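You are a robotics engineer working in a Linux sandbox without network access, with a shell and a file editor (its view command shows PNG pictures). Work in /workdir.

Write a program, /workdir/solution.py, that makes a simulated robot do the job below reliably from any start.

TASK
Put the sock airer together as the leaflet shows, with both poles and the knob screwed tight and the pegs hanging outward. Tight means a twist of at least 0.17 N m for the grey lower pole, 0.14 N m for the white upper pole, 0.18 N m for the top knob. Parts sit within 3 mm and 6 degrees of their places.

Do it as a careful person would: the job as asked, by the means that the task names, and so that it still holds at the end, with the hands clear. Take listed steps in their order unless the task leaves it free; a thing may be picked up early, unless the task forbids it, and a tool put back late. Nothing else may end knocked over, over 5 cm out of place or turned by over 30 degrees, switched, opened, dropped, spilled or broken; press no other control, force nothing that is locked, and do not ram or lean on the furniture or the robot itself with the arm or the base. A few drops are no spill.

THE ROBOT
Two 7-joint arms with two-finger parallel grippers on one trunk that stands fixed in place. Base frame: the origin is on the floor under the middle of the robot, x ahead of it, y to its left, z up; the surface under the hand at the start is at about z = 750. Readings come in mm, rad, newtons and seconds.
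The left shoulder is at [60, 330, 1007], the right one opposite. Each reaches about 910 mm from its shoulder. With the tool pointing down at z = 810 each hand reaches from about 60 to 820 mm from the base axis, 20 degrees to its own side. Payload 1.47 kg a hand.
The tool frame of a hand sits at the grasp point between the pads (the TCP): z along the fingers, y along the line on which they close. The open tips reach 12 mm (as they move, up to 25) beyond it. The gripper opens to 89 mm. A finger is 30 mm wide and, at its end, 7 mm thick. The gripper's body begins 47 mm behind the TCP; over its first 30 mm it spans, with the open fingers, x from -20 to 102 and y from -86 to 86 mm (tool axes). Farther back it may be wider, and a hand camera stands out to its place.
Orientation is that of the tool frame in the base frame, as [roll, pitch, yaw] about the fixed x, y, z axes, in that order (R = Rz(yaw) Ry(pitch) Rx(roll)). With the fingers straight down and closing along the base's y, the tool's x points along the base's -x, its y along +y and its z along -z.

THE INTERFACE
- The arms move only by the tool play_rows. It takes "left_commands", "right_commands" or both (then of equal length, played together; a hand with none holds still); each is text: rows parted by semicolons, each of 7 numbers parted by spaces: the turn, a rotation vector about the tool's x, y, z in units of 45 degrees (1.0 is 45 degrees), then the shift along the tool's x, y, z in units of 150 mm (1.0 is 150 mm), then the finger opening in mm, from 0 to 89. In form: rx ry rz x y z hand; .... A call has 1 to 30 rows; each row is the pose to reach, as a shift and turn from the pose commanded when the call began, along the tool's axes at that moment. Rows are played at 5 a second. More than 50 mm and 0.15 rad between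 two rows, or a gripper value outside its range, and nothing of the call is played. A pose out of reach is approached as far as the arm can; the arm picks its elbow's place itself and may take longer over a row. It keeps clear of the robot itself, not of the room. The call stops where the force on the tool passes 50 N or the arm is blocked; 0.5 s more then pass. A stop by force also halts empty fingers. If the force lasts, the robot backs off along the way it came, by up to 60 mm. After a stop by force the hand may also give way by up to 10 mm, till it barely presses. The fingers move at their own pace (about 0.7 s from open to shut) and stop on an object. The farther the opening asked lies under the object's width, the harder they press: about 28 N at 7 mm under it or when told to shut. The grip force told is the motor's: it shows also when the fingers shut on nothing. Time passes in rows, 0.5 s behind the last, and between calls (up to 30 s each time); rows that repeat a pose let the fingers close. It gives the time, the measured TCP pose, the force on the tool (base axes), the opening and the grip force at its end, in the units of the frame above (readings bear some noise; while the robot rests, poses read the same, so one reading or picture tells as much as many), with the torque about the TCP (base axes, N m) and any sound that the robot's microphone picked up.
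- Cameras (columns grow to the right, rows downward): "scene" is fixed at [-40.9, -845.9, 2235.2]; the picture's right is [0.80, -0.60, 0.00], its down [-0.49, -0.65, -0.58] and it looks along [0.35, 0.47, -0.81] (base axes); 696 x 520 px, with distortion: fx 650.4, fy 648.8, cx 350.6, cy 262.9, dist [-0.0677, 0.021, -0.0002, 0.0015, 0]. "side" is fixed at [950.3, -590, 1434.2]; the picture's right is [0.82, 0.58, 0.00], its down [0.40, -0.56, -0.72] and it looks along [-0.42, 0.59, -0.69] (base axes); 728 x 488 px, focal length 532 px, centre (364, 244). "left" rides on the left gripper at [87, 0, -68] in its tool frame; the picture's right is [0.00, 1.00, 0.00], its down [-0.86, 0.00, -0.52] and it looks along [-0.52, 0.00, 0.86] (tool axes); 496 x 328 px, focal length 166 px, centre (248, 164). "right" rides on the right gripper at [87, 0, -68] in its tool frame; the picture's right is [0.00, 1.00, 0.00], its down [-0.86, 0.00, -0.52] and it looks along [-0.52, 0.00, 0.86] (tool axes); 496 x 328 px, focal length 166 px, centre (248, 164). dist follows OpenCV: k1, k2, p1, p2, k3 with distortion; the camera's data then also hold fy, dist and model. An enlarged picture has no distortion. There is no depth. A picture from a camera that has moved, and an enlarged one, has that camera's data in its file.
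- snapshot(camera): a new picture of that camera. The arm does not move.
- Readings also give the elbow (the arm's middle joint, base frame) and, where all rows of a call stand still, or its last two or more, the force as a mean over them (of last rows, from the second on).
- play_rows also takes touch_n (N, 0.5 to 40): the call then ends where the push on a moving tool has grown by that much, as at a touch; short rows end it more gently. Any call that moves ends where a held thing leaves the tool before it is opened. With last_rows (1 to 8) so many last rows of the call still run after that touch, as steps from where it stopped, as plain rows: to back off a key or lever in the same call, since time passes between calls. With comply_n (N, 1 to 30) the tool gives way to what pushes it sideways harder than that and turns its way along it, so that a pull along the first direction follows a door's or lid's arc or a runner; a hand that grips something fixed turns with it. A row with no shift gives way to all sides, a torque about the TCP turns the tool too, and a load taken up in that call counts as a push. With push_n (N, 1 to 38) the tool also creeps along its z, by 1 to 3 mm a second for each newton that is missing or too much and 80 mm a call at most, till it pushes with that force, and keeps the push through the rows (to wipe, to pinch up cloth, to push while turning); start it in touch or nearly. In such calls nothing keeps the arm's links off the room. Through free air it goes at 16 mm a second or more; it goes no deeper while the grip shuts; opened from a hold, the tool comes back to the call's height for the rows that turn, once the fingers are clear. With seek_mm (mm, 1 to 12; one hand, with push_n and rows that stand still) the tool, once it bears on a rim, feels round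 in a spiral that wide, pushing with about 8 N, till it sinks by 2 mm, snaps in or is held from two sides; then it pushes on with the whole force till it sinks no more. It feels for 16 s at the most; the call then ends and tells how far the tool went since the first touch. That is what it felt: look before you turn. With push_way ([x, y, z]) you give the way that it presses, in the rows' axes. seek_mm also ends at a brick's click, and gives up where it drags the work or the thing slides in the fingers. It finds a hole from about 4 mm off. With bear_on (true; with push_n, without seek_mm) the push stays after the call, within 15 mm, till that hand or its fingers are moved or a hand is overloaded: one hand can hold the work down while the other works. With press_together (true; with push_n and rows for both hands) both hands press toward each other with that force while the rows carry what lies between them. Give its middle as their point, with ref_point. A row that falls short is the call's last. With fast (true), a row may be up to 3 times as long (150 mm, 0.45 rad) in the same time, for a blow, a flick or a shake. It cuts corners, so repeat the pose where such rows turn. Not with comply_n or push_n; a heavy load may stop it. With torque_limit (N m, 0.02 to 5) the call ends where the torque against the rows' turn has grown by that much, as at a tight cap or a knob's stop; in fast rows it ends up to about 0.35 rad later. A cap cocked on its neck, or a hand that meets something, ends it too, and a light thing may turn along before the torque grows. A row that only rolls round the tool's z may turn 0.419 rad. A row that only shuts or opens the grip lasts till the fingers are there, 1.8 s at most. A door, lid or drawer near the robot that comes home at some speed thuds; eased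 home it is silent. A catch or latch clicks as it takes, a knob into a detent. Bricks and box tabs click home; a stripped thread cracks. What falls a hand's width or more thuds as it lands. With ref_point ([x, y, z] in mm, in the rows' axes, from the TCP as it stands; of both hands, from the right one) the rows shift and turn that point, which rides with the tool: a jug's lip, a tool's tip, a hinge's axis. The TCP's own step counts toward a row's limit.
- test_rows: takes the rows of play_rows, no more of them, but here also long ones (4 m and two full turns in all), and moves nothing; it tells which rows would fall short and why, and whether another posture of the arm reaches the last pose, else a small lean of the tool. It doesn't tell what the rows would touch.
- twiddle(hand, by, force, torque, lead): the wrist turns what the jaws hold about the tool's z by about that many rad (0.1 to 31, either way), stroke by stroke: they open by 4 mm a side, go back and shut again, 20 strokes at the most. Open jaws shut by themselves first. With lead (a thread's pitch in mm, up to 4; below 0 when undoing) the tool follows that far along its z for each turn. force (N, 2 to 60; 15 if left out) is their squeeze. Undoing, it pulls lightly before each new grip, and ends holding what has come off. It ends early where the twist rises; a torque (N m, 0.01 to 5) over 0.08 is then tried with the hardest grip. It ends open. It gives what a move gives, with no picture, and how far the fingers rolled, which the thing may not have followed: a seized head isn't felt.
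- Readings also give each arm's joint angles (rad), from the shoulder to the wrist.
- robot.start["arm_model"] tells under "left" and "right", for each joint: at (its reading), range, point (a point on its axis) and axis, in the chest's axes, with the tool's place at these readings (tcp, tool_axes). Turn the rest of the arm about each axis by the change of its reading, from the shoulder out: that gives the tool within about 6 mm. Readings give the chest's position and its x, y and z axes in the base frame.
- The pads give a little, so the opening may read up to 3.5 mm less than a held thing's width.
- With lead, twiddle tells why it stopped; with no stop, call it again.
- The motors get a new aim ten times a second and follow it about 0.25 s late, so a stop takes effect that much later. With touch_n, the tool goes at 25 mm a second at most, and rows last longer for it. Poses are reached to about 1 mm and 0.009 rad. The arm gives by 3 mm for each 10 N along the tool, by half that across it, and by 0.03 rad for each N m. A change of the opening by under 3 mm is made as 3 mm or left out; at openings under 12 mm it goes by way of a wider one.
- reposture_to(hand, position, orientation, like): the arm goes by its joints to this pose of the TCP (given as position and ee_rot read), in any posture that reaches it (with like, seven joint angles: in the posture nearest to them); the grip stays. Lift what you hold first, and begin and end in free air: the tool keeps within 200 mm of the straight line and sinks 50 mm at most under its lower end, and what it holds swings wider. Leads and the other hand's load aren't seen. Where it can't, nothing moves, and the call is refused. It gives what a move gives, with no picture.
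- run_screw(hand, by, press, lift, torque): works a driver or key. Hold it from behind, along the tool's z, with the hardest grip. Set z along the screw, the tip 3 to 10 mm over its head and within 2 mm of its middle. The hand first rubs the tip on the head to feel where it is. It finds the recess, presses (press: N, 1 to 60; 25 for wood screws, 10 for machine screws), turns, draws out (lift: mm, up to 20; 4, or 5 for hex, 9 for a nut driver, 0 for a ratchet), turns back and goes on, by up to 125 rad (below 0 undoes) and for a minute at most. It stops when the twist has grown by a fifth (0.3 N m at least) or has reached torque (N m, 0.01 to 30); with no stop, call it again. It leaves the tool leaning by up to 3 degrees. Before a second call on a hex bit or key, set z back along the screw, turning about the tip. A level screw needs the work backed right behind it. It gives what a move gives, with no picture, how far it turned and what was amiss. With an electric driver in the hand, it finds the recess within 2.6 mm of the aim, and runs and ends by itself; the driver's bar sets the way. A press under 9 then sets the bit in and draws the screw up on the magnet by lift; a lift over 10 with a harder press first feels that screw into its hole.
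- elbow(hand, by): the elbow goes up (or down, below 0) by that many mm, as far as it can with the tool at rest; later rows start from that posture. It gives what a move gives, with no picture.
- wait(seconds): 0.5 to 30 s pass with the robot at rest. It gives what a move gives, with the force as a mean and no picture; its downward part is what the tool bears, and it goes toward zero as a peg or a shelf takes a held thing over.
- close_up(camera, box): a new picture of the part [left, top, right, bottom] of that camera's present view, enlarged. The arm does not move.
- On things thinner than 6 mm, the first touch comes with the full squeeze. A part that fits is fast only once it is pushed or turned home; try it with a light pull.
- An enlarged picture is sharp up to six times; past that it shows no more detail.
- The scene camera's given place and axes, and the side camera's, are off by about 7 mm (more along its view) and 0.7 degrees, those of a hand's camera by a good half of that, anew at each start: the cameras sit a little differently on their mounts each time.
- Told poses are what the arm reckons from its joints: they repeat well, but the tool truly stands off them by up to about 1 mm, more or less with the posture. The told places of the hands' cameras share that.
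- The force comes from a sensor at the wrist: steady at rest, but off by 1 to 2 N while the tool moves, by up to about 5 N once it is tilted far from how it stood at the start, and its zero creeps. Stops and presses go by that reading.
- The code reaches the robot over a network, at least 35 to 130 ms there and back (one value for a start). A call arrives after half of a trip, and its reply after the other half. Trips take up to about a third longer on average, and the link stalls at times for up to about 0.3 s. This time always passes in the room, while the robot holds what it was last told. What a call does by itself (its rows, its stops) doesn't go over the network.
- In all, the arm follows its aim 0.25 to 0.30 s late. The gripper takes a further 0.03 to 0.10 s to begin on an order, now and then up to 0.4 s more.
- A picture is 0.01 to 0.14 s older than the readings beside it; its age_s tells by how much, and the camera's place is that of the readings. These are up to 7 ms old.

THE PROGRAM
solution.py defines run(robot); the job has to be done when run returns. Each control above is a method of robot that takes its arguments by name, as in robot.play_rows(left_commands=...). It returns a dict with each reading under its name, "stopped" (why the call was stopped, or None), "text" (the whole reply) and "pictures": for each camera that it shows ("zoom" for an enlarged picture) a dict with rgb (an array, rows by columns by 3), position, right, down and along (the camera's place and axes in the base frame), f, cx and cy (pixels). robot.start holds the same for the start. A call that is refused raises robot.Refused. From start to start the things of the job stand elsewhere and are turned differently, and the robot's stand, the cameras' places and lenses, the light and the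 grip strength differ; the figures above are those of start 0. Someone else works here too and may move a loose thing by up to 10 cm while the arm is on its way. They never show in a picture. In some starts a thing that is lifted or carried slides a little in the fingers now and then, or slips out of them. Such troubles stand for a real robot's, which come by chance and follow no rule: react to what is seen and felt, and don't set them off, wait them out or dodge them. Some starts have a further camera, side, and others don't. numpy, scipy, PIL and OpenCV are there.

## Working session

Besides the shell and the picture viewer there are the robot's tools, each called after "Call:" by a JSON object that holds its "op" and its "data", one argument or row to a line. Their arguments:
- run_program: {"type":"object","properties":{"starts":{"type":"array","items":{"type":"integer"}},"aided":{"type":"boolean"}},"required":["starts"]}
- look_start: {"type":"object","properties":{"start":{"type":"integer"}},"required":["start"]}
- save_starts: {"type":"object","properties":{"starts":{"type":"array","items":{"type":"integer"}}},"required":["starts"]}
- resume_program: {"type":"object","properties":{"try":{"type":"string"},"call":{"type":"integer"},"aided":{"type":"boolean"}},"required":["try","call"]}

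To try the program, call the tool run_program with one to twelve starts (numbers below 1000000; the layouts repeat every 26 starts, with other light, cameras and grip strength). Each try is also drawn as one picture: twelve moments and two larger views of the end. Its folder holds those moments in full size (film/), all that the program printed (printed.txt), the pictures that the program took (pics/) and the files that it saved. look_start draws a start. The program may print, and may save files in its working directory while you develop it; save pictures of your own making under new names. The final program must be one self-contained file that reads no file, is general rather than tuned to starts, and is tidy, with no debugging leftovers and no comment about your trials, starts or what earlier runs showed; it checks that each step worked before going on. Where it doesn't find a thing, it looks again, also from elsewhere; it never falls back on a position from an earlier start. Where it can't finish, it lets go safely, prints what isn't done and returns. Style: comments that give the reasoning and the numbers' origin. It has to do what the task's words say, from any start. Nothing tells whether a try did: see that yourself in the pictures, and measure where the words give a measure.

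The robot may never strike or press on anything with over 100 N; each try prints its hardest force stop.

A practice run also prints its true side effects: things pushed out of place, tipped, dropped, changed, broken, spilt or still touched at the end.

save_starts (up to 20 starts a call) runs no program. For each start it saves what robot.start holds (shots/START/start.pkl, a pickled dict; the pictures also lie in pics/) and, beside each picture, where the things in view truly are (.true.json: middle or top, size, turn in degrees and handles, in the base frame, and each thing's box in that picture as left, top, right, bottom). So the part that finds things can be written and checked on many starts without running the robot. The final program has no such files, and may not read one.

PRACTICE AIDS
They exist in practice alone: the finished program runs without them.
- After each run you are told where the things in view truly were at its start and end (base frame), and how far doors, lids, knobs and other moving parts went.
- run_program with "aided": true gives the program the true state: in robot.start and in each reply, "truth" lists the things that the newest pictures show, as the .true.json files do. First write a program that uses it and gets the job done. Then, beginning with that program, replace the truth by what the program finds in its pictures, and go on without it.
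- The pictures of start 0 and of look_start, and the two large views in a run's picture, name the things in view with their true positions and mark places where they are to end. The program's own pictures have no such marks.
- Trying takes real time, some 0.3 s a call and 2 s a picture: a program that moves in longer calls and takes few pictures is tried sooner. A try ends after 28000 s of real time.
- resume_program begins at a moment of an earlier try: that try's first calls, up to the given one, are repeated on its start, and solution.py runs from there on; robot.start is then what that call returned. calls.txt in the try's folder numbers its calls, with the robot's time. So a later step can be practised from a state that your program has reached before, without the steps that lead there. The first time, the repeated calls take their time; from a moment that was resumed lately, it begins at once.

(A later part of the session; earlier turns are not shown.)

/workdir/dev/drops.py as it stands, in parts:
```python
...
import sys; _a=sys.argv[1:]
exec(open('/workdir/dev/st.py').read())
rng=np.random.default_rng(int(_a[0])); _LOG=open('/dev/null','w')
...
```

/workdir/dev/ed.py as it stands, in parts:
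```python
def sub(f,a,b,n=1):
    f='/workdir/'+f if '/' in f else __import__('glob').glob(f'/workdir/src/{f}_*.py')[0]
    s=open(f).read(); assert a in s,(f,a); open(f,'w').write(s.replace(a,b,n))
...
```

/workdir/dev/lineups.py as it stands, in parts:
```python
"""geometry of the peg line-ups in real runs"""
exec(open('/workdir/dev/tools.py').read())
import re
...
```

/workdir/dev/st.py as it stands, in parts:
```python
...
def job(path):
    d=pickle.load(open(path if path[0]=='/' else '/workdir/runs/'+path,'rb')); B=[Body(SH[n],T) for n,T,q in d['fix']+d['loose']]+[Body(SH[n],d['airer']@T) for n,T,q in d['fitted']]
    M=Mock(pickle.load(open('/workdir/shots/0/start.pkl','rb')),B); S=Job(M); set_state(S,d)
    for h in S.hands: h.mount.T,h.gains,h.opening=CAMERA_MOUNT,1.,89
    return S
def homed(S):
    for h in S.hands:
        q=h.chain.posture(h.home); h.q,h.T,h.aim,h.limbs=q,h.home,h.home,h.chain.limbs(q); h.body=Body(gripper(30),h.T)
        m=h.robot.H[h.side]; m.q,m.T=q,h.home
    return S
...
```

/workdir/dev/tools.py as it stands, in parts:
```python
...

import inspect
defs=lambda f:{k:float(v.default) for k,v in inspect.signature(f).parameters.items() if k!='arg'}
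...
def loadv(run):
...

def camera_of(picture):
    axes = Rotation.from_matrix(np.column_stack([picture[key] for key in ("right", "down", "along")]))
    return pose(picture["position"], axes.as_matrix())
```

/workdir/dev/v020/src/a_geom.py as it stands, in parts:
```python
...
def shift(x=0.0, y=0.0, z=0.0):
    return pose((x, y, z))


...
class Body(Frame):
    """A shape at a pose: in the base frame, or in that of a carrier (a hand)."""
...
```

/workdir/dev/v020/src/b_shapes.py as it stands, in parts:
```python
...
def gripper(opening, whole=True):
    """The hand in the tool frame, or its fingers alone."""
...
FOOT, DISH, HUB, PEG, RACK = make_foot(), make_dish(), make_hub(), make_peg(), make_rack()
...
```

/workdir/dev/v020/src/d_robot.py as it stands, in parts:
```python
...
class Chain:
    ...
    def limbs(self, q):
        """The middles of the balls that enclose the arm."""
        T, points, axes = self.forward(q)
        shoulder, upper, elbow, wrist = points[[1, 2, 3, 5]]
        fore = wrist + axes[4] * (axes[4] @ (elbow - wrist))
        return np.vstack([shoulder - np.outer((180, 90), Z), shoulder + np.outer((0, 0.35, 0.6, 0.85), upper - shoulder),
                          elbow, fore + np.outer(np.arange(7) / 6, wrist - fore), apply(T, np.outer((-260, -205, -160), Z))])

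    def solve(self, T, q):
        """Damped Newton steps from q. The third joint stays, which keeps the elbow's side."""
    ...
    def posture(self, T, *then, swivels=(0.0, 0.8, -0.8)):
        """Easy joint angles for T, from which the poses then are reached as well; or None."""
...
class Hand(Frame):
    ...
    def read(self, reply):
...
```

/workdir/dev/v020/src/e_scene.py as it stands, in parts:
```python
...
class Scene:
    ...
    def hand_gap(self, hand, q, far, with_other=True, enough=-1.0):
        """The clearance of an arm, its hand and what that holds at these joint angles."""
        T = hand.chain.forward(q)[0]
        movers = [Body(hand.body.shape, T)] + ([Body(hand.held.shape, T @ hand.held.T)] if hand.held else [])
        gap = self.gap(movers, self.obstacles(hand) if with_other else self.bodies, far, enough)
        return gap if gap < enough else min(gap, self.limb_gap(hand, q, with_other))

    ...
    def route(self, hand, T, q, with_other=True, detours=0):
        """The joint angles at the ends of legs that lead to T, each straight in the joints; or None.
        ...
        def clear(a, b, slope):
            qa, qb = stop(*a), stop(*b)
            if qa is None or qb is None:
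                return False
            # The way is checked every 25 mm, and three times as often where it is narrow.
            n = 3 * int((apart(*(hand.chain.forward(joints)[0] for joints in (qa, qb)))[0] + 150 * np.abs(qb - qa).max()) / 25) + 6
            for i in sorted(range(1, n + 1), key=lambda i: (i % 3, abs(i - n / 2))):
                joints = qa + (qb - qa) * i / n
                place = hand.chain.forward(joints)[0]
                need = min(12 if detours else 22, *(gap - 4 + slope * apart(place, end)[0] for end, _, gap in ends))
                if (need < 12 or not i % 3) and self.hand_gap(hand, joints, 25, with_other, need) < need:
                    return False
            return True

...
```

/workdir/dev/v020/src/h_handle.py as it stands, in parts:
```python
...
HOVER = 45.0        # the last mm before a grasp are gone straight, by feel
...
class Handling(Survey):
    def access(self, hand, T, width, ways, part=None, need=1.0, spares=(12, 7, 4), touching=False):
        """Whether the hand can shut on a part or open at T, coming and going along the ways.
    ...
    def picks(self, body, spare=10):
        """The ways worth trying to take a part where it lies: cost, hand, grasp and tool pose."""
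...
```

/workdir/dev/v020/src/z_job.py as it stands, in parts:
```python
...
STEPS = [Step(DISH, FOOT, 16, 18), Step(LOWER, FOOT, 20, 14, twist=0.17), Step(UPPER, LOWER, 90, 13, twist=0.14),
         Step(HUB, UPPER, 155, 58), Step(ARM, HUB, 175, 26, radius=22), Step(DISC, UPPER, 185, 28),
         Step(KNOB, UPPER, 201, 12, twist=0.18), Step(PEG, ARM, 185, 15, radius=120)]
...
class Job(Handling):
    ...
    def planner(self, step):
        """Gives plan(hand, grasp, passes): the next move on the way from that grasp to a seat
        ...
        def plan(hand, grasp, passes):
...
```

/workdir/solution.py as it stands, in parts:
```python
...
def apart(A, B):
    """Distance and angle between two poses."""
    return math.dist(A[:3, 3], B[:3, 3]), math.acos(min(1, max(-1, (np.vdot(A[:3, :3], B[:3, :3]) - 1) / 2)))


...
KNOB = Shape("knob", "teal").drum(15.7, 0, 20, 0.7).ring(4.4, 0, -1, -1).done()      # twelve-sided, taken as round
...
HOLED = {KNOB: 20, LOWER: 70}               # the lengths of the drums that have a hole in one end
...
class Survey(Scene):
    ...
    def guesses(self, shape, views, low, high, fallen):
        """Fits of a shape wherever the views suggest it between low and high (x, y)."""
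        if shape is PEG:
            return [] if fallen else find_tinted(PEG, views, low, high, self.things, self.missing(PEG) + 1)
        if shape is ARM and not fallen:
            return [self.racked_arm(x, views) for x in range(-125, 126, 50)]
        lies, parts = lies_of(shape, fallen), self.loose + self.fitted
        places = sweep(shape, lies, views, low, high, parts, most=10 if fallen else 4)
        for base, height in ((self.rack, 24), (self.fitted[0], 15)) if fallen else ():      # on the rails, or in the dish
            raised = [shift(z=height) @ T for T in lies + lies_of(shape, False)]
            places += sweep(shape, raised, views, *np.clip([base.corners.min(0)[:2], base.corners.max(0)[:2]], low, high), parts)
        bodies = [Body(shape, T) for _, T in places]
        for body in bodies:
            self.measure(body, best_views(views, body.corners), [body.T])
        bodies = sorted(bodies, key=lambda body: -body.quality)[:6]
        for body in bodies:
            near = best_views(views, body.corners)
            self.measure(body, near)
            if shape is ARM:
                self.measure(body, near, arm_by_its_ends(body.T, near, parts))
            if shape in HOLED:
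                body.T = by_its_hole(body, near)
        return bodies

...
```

```bash
cd /workdir; grep -v '\]    \.' /tmp/mock_0/log.txt | cut -c1-130 | sed -n 1,62p
```

```text
[16 23 4 p4] <leaflet [815.4  84.  749.6] tilt0.0 yaw-2.0 q0.98> <board [574.9 304.9 750.2] tilt0.0 yaw-0.1 q0.89> <rack [ 574.3 -
[105 131 9 p32] calibrated 26 <foot [585.3  25.4 750. ] tilt0.0 yaw-0.0 q0.92> [0.69, 0.31, 0.55, 0.95, 0.55, 0.55] T([-0.03  0.45
[144 170 17 p50] <leaflet [815.4  83.9 749.7] tilt0.0 yaw-2.0 q0.99> <board [574.4 305.  749.2] tilt0.0 yaw-0.0 q0.89> <rack [ 575
[144 170 21 p50] found <dish [663.  355.6 758. ] tilt0.3 yaw0.1 q0.82>
[144 170 25 p50] found <hub [524.3 328.9 758.1] tilt0.2 yaw1.3 q0.93>
[144 170 31 p50] found <lock disc [408.4 238.7 755.9] tilt10.0 yaw0.6 q0.79>
[144 170 33 p50] found <knob [527.5 427.8 758.1] tilt0.4 yaw0.0 q0.96>
[144 170 72 p50] found <white pole [619.7 229.9 758. ] tilt0.1 yaw0.0 q0.89>
[162 188 111 p59] found <arm [ 450.1 -121.1  777.9] tilt0.2 yaw-90.0 q0.98>
[162 188 111 p59] found <arm [ 500.4 -121.   778. ] tilt0.5 yaw-90.0 q0.96>
[162 188 111 p59] found <arm [ 600.1 -120.9  777.7] tilt0.6 yaw-90.0 q0.96>
[162 188 111 p59] found <arm [ 700.  -121.   777.7] tilt0.3 yaw-90.1 q0.94>
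[162 188 111 p59] found <arm [ 650.3 -120.9  777.9] tilt0.2 yaw-90.0 q0.93>
[162 188 111 p59] found <arm [ 550.4 -120.9  777.7] tilt0.1 yaw-90.1 q0.72>
[162 188 118 p59] found <peg [ 611.8 -263.2  764.9] tilt85.7 yaw132.4 q0.96>
[162 188 118 p59] found <peg [ 465.7 -372.6  756. ] tilt66.2 yaw163.6 q0.92>
[162 188 118 p59] found <peg [ 543.1 -277.   765.9] tilt85.3 yaw93.5 q0.92>
[162 188 118 p59] found <peg [ 467.5 -343.9  765.2] tilt85.2 yaw27.9 q0.92>
[162 188 119 p59] found <peg [ 766.  -276.3  756. ] tilt66.1 yaw-93.0 q0.88>
[162 188 119 p59] found <peg [ 737.7 -168.8  763.2] tilt56.1 yaw-35.1 q0.86>
[162 188 119 p59] === SAVED survey
[162 188 119 p59] DRAW [-119.97  -20.      0.01]
[167 194 119 p60] airer True T([586.11  25.88 749.43] [ 0. -0. -0.]) 0 [0.89]
[180 215 120 p63] airer True T([456.89   3.73 749.24] [ 0. -0. -0.]) 0 [0.94]
[180 215 120 p63] DRAW [0. 0. 0.]
[180 215 120 p63] === SAVED dish1
[180 215 120 p63] PICK left <dish [663.  355.6 758. ] tilt0.3 yaw0.1 q0.82> w 3 cost 0 True T([674.09 293.89 789.18] [-165.4  -14.
[187 226 120 p64] hover 0.80 [ 0.86  0.04 -0.32]
[194 234 121 p65] held 0.77 1 T([-0.04 -0.6  -0.45] [-0.   0.2 -0. ])
[194 234 121 p65] FIT left dish [ 0.  0. 16.] T([394.76   3.68 796.91] [-119.8  119.8  -14.8])
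[208 251 121 p68] airer True T([457.09   3.37 749.48] [ 0. -0. -0.]) 0 [0.87]
[208 251 123 p68] lined up 3 0.82 T([ 0.92  0.14 -0.38] [ 0.1 -0.2 80. ]) base 0.87 T([-0.    0.01 -0.01] [ 0.  0. -0.]) 749.45
[212 257 123 p68] proud [ 0.05 -0.03  0.04] [0. 0. 0.]
[219 262 123 p70] airer True T([457.14   3.59 749.63] [ 0. -0. -0.]) 0 [0.78]
[219 262 123 p70] INSPECT <dish [457.1   3.7 765.5] tilt0.1 yaw-100.1 q0.83> 2 T([-0.1  -0.1  -0.15] [ 0.  -0.1  0. ]) z 15.8
[219 262 123 p70] === SAVED grey1
[318 367 289 p112] found <grey pole [768.2 335.1 750.1] tilt0.3 yaw-0.1 q0.94>
[318 367 305 p112] PICK left <grey pole [768.2 335.1 750.1] tilt0.3 yaw-0.1 q0.94> w 24 cost 0 True T([762.95 335.15 813.91] [175.
[326 377 305 p113] hover 0.75 [ 1.41 -0.16  0.01]
[333 386 305 p114] held 0.80 1 T([-0.01 -0.14 -0.02] [ 0.1  0.  -0. ])
[333 386 305 p114] FIT left grey pole [ 0.  0. 20.] T([452.04   5.68 833.43] [169.  -29.8  37.4])
[349 406 306 p117] airer True T([456.92   3.41 749.62] [-0.  -0.   0.1]) 0 [0.78, 0.86]
[349 406 306 p117] lined up 3 0.94 T([-0.15  0.19 -1.03] [  0.4   0.  180. ]) base 0.79 T([-0.13  0.02 -0.  ] [-0.  0.  0.]) 749.3
[353 412 306 p117] proud [-0.05  0.04 -0.13] [0. 0. 0.]
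[360 417 306 p119] airer True T([456.51   3.62 749.57] [ 0.  -0.   0.2]) 0 [0.91, 0.88]
[360 417 307 p119] INSPECT <grey pole [456.3   3.7 769.4] tilt0.1 yaw-19.8 q0.94> 2 T([-0.07  0.03 -0.18] [-0.  -0.1  0. ]) z 19.8
[373 452 307 p121] airer True T([456.76   3.49 749.62] [-0.  -0.   0.4]) 0 [0.86, 0.87]
[373 452 307 p121] INSPECT <grey pole [457.    3.4 769.7] tilt0.1 yaw-19.6 q0.92> 2 T([0.37 0.05 0.06] [ 0.  -0.1  0. ]) z 20.1
[373 452 307 p121] === SAVED whit1
[373 452 307 p121] PICK left <white pole [619.7 229.9 758. ] tilt0.1 yaw0.0 q0.89> w 22 cost 0 True T([619.7  229.98 836.06] [177.
[379 459 307 p122] hover 0.93 [ 0.55  0.07 -0.18]
[386 467 307 p123] held 0.92 1 T([-0.03 -0.17  0.02] [ 0. -0.  0.])
[386 467 307 p123] FIT left white pole [ 0.  0. 90.] T([456.84   3.62 917.68] [169.3 -60.9  -0.1])
[397 480 308 p126] airer True T([456.84   3.6  749.5 ] [-0.  -0.   0.4]) 0 [0.94, 0.85, 0.95]
[397 480 308 p126] lined up 3 0.96 T([ 0.21 -0.17 -0.19] [ 0.  -0.2 20. ]) base 0.95 T([0.   0.   0.02] [-0.  0. -0.]) 749.57
[401 486 308 p126] proud [ 0.05 -0.02 -0.05] [0. 0. 0.]
[408 491 308 p128] airer True T([456.84   3.9  749.51] [-0.  -0.   0.5]) 0 [0.94, 0.83, 0.89]
[408 491 308 p128] INSPECT <white pole [456.8   3.9 839.6] tilt0.2 yaw-19.5 q0.95> 2 T([-0.03 -0.07  0.08] [ 0.1  0.2 -0. ]) z 90.
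[418 522 309 p130] airer True T([456.87   3.62 749.52] [-0.  -0.   0.5]) 0 [0.93, 0.82, 0.89]
[418 522 309 p130] INSPECT <white pole [456.7   3.5 839.7] tilt0.3 yaw-19.5 q0.87> 2 T([-0.13 -0.18  0.12] [ 0.   0.3 -0. ]) z 90.
[418 522 309 p130] === SAVED hub1
[418 522 432 p130] PICK right <hub [524.3 328.9 758.1] tilt0.2 yaw1.3 q0.93> w 80 cost 0.50 True T([523.59 324.17 783.86] [-112.9 
```

```bash
cd /workdir; grep -n -B12 -A22 "SAVED hub1" /tmp/mock_0/log.txt | cut -c1-200; echo; for r in runs/019_*; do python - $r <<'E'
import sys,re
L=open(sys.argv[1]+'/log.txt').read().split('\n'); c0=0; out=[]
for l in L:
    m=re.match(r'\[(\d+) (\d+) (\d+) p',l)
    if m:
        c=int(m[3])
        if c-c0>25: out.append('%ds %s'%(c-c0,l.split('] ',1)[1][:22].strip()))
        c0=c
print(sys.argv[1],c0,out[:6])
E
done
```

```text
337-[408 491 308 p128] airer True T([456.84   3.9  749.51] [-0.  -0.   0.5]) 0 [0.94, 0.83, 0.89]
338-[408 491 308 p128] INSPECT <white pole [456.8   3.9 839.6] tilt0.2 yaw-19.5 q0.95> 2 T([-0.03 -0.07  0.08] [ 0.1  0.2 -0. ]) z 90.1
339-[409 493 308 p128]    . l play  [457.2   3.9 962.9] e [-0.   0.1  0. ] F [0. 0. 0.] M [0. 0. 0.] w 46.00 0 q [ 0.7  0.2  0.   1.9  0.   1.1 -0. ]
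340-[410 495 309 p128]    . l repo  [457.    3.7 962.7] e [ 0. -0.  0.] F [0. 0. 0.] M [0. 0. 0.] w 46.00 0 q [ 0.7  0.1  0.   1.9 -0.   1.1  0.7]
341-[411 498 309 p128]    . l play {'touch_n': 6.0} [457.    3.7 917.7] e [ 0. -0.  0.] F [0. 0. 0.] M [0. 0. 0.] w 46.00 0 q [ 0.7  0.2  0.   1.9 -0.   1.   0.7]
342-[412 518 309 p128]    . l twid {'by': 18, 'force': 20, 'torque': 0.21000000000000002, 'lead': 1.25} [457.    3.7 917.6] e [0. 0. 0.] F [0. 0. 0.] M [0. 0. 0.] w 29.20 0 q [ 0.7  0.2  0.   1.9 -0. 
343-[413 519 309 p128]    . l play  [457.    3.7 917.6] e [0. 0. 0.] F [0. 0. 0.] M [0. 0. 0.] w 37.20 0 q [ 0.7  0.2  0.   1.9 -0.   1.   0.7]
344-[414 519 309 p128]    . l play  [457.    3.7 917.6] e [0. 0. 0.] F [0. 0. 0.] M [0. 0. 0.] w 46.00 0 q [ 0.7  0.2  0.   1.9 -0.   1.   0.7]
345-[415 521 309 p128]    . l play  [457.    3.7 962.6] e [0. 0. 0.] F [0. 0. 0.] M [0. 0. 0.] w 46.00 0 q [ 0.7  0.1  0.   1.9 -0.   1.1  0.7]
346-[416 522 309 p128]    . l wait {'seconds': 0.5} [457.    3.7 962.6] e [0. 0. 0.] F [0. 0. 0.] M [0. 0. 0.] w 46.00 0 q [ 0.7  0.1  0.   1.9 -0.   1.1  0.7]
347-[418 522 309 p130] airer True T([456.87   3.62 749.52] [-0.  -0.   0.5]) 0 [0.93, 0.82, 0.89]
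348-[418 522 309 p130] INSPECT <white pole [456.7   3.5 839.7] tilt0.3 yaw-19.5 q0.87> 2 T([-0.13 -0.18  0.12] [ 0.   0.3 -0. ]) z 90.1
349:[418 522 309 p130] === SAVED hub1
350-[418 522 432 p130] PICK right <hub [524.3 328.9 758.1] tilt0.2 yaw1.3 q0.93> w 80 cost 0.50 True T([523.59 324.17 783.86] [-112.9  -97.   -40.8]) 89
351-[419 524 432 p130]    . r play  [ 437.2 -104.6  928. ] e [ 0.  0. -0.] F [0. 0. 0.] M [0. 0. 0.] w 89.00 0 q [ 0.4 -0.3  0.   2.6  1.3  0.6  0.6]
352-[420 525 433 p130]    . r repo  [ 448.6 -223.4 1014.7] e [ 0.1 -0.  -0. ] F [0. 0. 0.] M [0. 0. 0.] w 89.00 0 q [ 0.  -0.4  0.   2.4  0.6  1.   0.3]
353-[421 527 433 p130]    . r repo  [ 350. -440. 1080.] e [-0.  0.  0.] F [0. 0. 0.] M [0. 0. 0.] w 89.00 0 q [-0.4 -0.6  0.   2.2  0.   1.5 -0.1]
354-[422 528 434 p130]    . l repo  [ 457.     3.7 1012.6] e [ 0. -0.  0.] F [0. 0. 0.] M [0. 0. 0.] w 46.00 0 q [ 0.7  0.1  0.   1.8 -0.   1.3  0.7]
355-[423 530 434 p130]    . l repo  [ 467.7  262.9 1064.3] e [-0.  0.  0.] F [0. 0. 0.] M [0. 0. 0.] w 46.00 0 q [ 0.2 -0.2  0.   2.  -0.   1.4  0.3]
356-[424 532 434 p130]    . l repo  [ 350.  440. 1080.] e [-0. -0.  0.] F [0. 0. 0.] M [0. 0. 0.] w 46.00 0 q [-0.4 -0.6  0.   2.2 -0.   1.5 -0.1]
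357-[425 534 435 p130]    . r repo  [ 603.5 -118.3 1039.9] e [ 0. -0.  0.] F [0. 0. 0.] M [0. 0. 0.] w 89.00 0 q [ 0.3  0.1  0.   1.8  0.4  1.  -0.6]
358-[426 535 435 p130]    . r repo  [519.3 295.7 868.5] e [0. 0. 0.] F [0. 0. 0.] M [0. 0. 0.] w 89.00 0 q [ 0.9  0.9  0.   1.3  0.8  0.5 -1.1]
359-[427 537 435 p130]    . r repo  [519.2 295.7 818.5] e [-0. -0. -0.] F [0. 0. 0.] M [0. 0. 0.] w 89.00 0 q [ 0.9  0.9  0.   1.3  0.9  0.4 -1.2]
360-[428 537 435 p130]    . r wait {'seconds': 0.5} [519.2 295.7 818.5] e [-0. -0. -0.] F [0. 0. 0.] M [0. 0. 0.] w 89.00 0 q [ 0.9  0.9  0.   1.3  0.9  0.4 -1.2]
361-[429 537 435 p131] hover 0.94 [ 0.15 -0.24 -0.27]
362-[430 538 435 p131]    . r play {'touch_n': 6.0} [519.9 298.6 814.3] e [-0. -0. -0.] F [0. 0. 0.] M [0. 0. 0.] w 89.00 0 q [ 0.9  1.   0.   1.3  0.9  0.4 -1.2]
363-[431 541 435 p131]    . r play {'touch_n': 6.0} [523.7 323.9 783.6] e [-0. -0.  0.] F [0. 0. 0.] M [0. 0. 0.] w 89.00 0 q [ 0.9  1.1  0.   1.1  0.8  0.4 -1.1]
364-[432 542 435 p131]    . r play  [523.7 323.9 783.6] e [-0. -0.  0.] F [0. 0. 0.] M [0. 0. 0.] w 79.50 0 q [ 0.9  1.1  0.   1.1  0.8  0.4 -1.1]
365-[433 544 435 p131]    . r play {'touch_n': 12} [523.7 323.9 798.6] e [-0. -0.  0.] F [0. 0. 0.] M [0. 0. 0.] w 79.50 0 q [ 0.9  1.1  0.   1.1  0.8  0.5 -1.1]
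366-[434 545 435 p131]    . r play  [523.8 323.8 828.6] e [ 0.1 -0.1  0. ] F [0. 0. 0.] M [0. 0. 0.] w 79.50 0 q [ 0.9  1.   0.   1.1  0.7  0.5 -1.1]
367-[435 546 435 p131]    . r wait {'seconds': 0.5} [523.8 323.8 828.6] e [ 0.1 -0.1  0. ] F [0. 0. 0.] M [0. 0. 0.] w 79.50 0 q [ 0.9  1.   0.   1.1  0.7  0.5 -1.1]
368-[436 546 435 p132] held 0.93 1 T([ 0.02 -0.07  0.01] [ 0.   0.  -0.1])
369-[436 546 435 p132] FIT right hub [  0.   0. 155.] T([452.05   3.66 930.29] [-169.    -0.7  -61.4])
370-[437 549 435 p132]    . r repo  [483.6 197.6 971.9] e [-0.  0. -0.] F [0. 0. 0.] M [0. 0. 0.] w 79.50 0 q [0.9 0.4 0.  1.6 0.  0.7 0.1]
371-[438 551 435 p132]    . r repo  [ 452.1    3.7 1068.3] e [0. 0. 0.] F [0. 0. 0.] M [0. 0. 0.] w 79.50 0 q [ 0.9 -0.2  0.   2.2 -0.7  0.8  1.3]

runs/019_start156 147 []
runs/019_start157 487 ['53s . l repo  [ 495.6', '151s . r repo  [ 473.6', '107s . r repo  [366.2  8']
runs/019_start158 264 ['131s found <arm [ 639.3 -26']
runs/019_start159 424 ['125s found <arm [ 641.7 -22', '39s found <arm [ 487.1 -15', '32s found <arm [ 672.6 -18', '29s found <arm [ 769.1 -22']
runs/019_start160 276 ['134s found <arm [ 601.  -22']
runs/019_start161 148 []
runs/019_start162 172 []
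runs/019_start166 151 []
runs/019_start167 283 ['123s found <arm [ 650.3 -17']
runs/019_start170 162 ['51s found <grey pole [746.']
runs/019_start171 272 ['133s found <arm [599.6 -70.']
runs/019_start176 168 []
```

```bash
cd /workdir; cat > /tmp/t7.py <<'E'
exec(open('/workdir/dev/st.py').read())
exec(open('/workdir/dev/tools.py').read().split("import inspect")[1].split("def camera_of")[0].replace("defs=","#"))
S=homed(job('/tmp/mock_0/state_hub1.pkl')); step=STEPS[3]
V=loadv('/tmp/mock_0'); v=V[128](); print(v.d['side'])
L=S.left; T=v.station.T; q=L.chain.posture(T); L.q,L.T,L.aim,L.limbs,L.width=q,T,T,L.chain.limbs(q),46; L.body=Body(gripper(46),T)
print(q,S.hand_gap(L,q,25,False))
hub=[b for b in S.loose if b.shape is HUB][0]; plan=S.planner(step)
n=0
for cost,hand,g,T in sorted(S.picks(hub),key=lambda p:p[0]):
    a=S.access(hand,T,g.width,[-HOVER*T[:3,2],HOVER*Z],hub); t=time.time()
    print(hand.side,round(cost,2),bool(a),a and bool(plan(hand,g,0)),a and bool(S.route(hand,T@shift(z=-HOVER),a[1],False)),a and S.hand_gap(hand,a[1],25,False),'%.1fs'%(time.time()-t)); n+=1
    if n>4: break
print([round(S.hand_gap(L,L.chain.solve(shift(z=z)@L.T,q),25,False),1) for z in range(0,60,5)])
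E
python /tmp/t7.py 2>&1 | tail -30
```

```text
left
[ 0.69  0.15  0.    1.87 -0.    1.12  0.69] 19.07097053527832
left 0.0 True True True 19.248516082763672 0.4s
left 0.0 True True True 19.248516082763672 0.4s
left 0.01 True True True 19.248001098632812 0.4s
left 0.01 True True True 19.248001098632812 0.4s
left 0.02 True True True 19.248210906982422 0.4s
[np.float64(19.1), np.float64(19.0), np.float64(19.1), np.float64(19.1), np.float64(19.1), np.float64(19.1), np.float64(19.1), np.float64(19.1), np.float64(19.1), np.float64(23.8), 25, 25]
```

```bash
cd /workdir; cat > /tmp/e5.py <<'E'
exec(open('/workdir/dev/ed.py').read())
sub('e','''*(gap - 4 + slope * apart(place, end)[0] for end, _, gap in ends))''','''
                           *(gap - max(4, gap / 3) + slope * apart(place, end)[0] for end, _, gap in ends))''')
sub('e','''12 if detours else 22, 
''','''12 if detours else 22,
''')
sub('g','''            if shape in HOLED:
                body.T''','''            if shape in HOLED and (fallen or shape is KNOB):        # a pole cannot stand on its stud
                body.T''')
E
python /tmp/e5.py && grep -n -A2 "need = min(12" src/e_scene.py && python build.py dev/resume.py && (timeout 420 python dev/mock.py 0 > /tmp/o0 2>&1 & timeout 420 python dev/mock.py 1 > /tmp/o1 2>&1; wait); tail -qn2 /tmp/o0 /tmp/o1; grep -c TROUBLE /tmp/mock_[01]/log.txt; python build.py final && python -c "import solution" && cp -r src solution.py dev/v020/
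```

```text
103:                need = min(12 if detours else 22,
104-                           *(gap - max(4, gap / 3) + slope * apart(place, end)[0] for end, _, gap in ends))
105-                if (need < 12 or not i % 3) and self.hand_gap(hand, joints, 25, with_other, need) < need:
2393 lines
The airer is put together.
mock 0 done: clock 1419 calls 1073 cpu 137
The airer is put together.
mock 1 done: clock 1402 calls 1056 cpu 131
/tmp/mock_0/log.txt:1
/tmp/mock_1/log.txt:0
2289 lines
```

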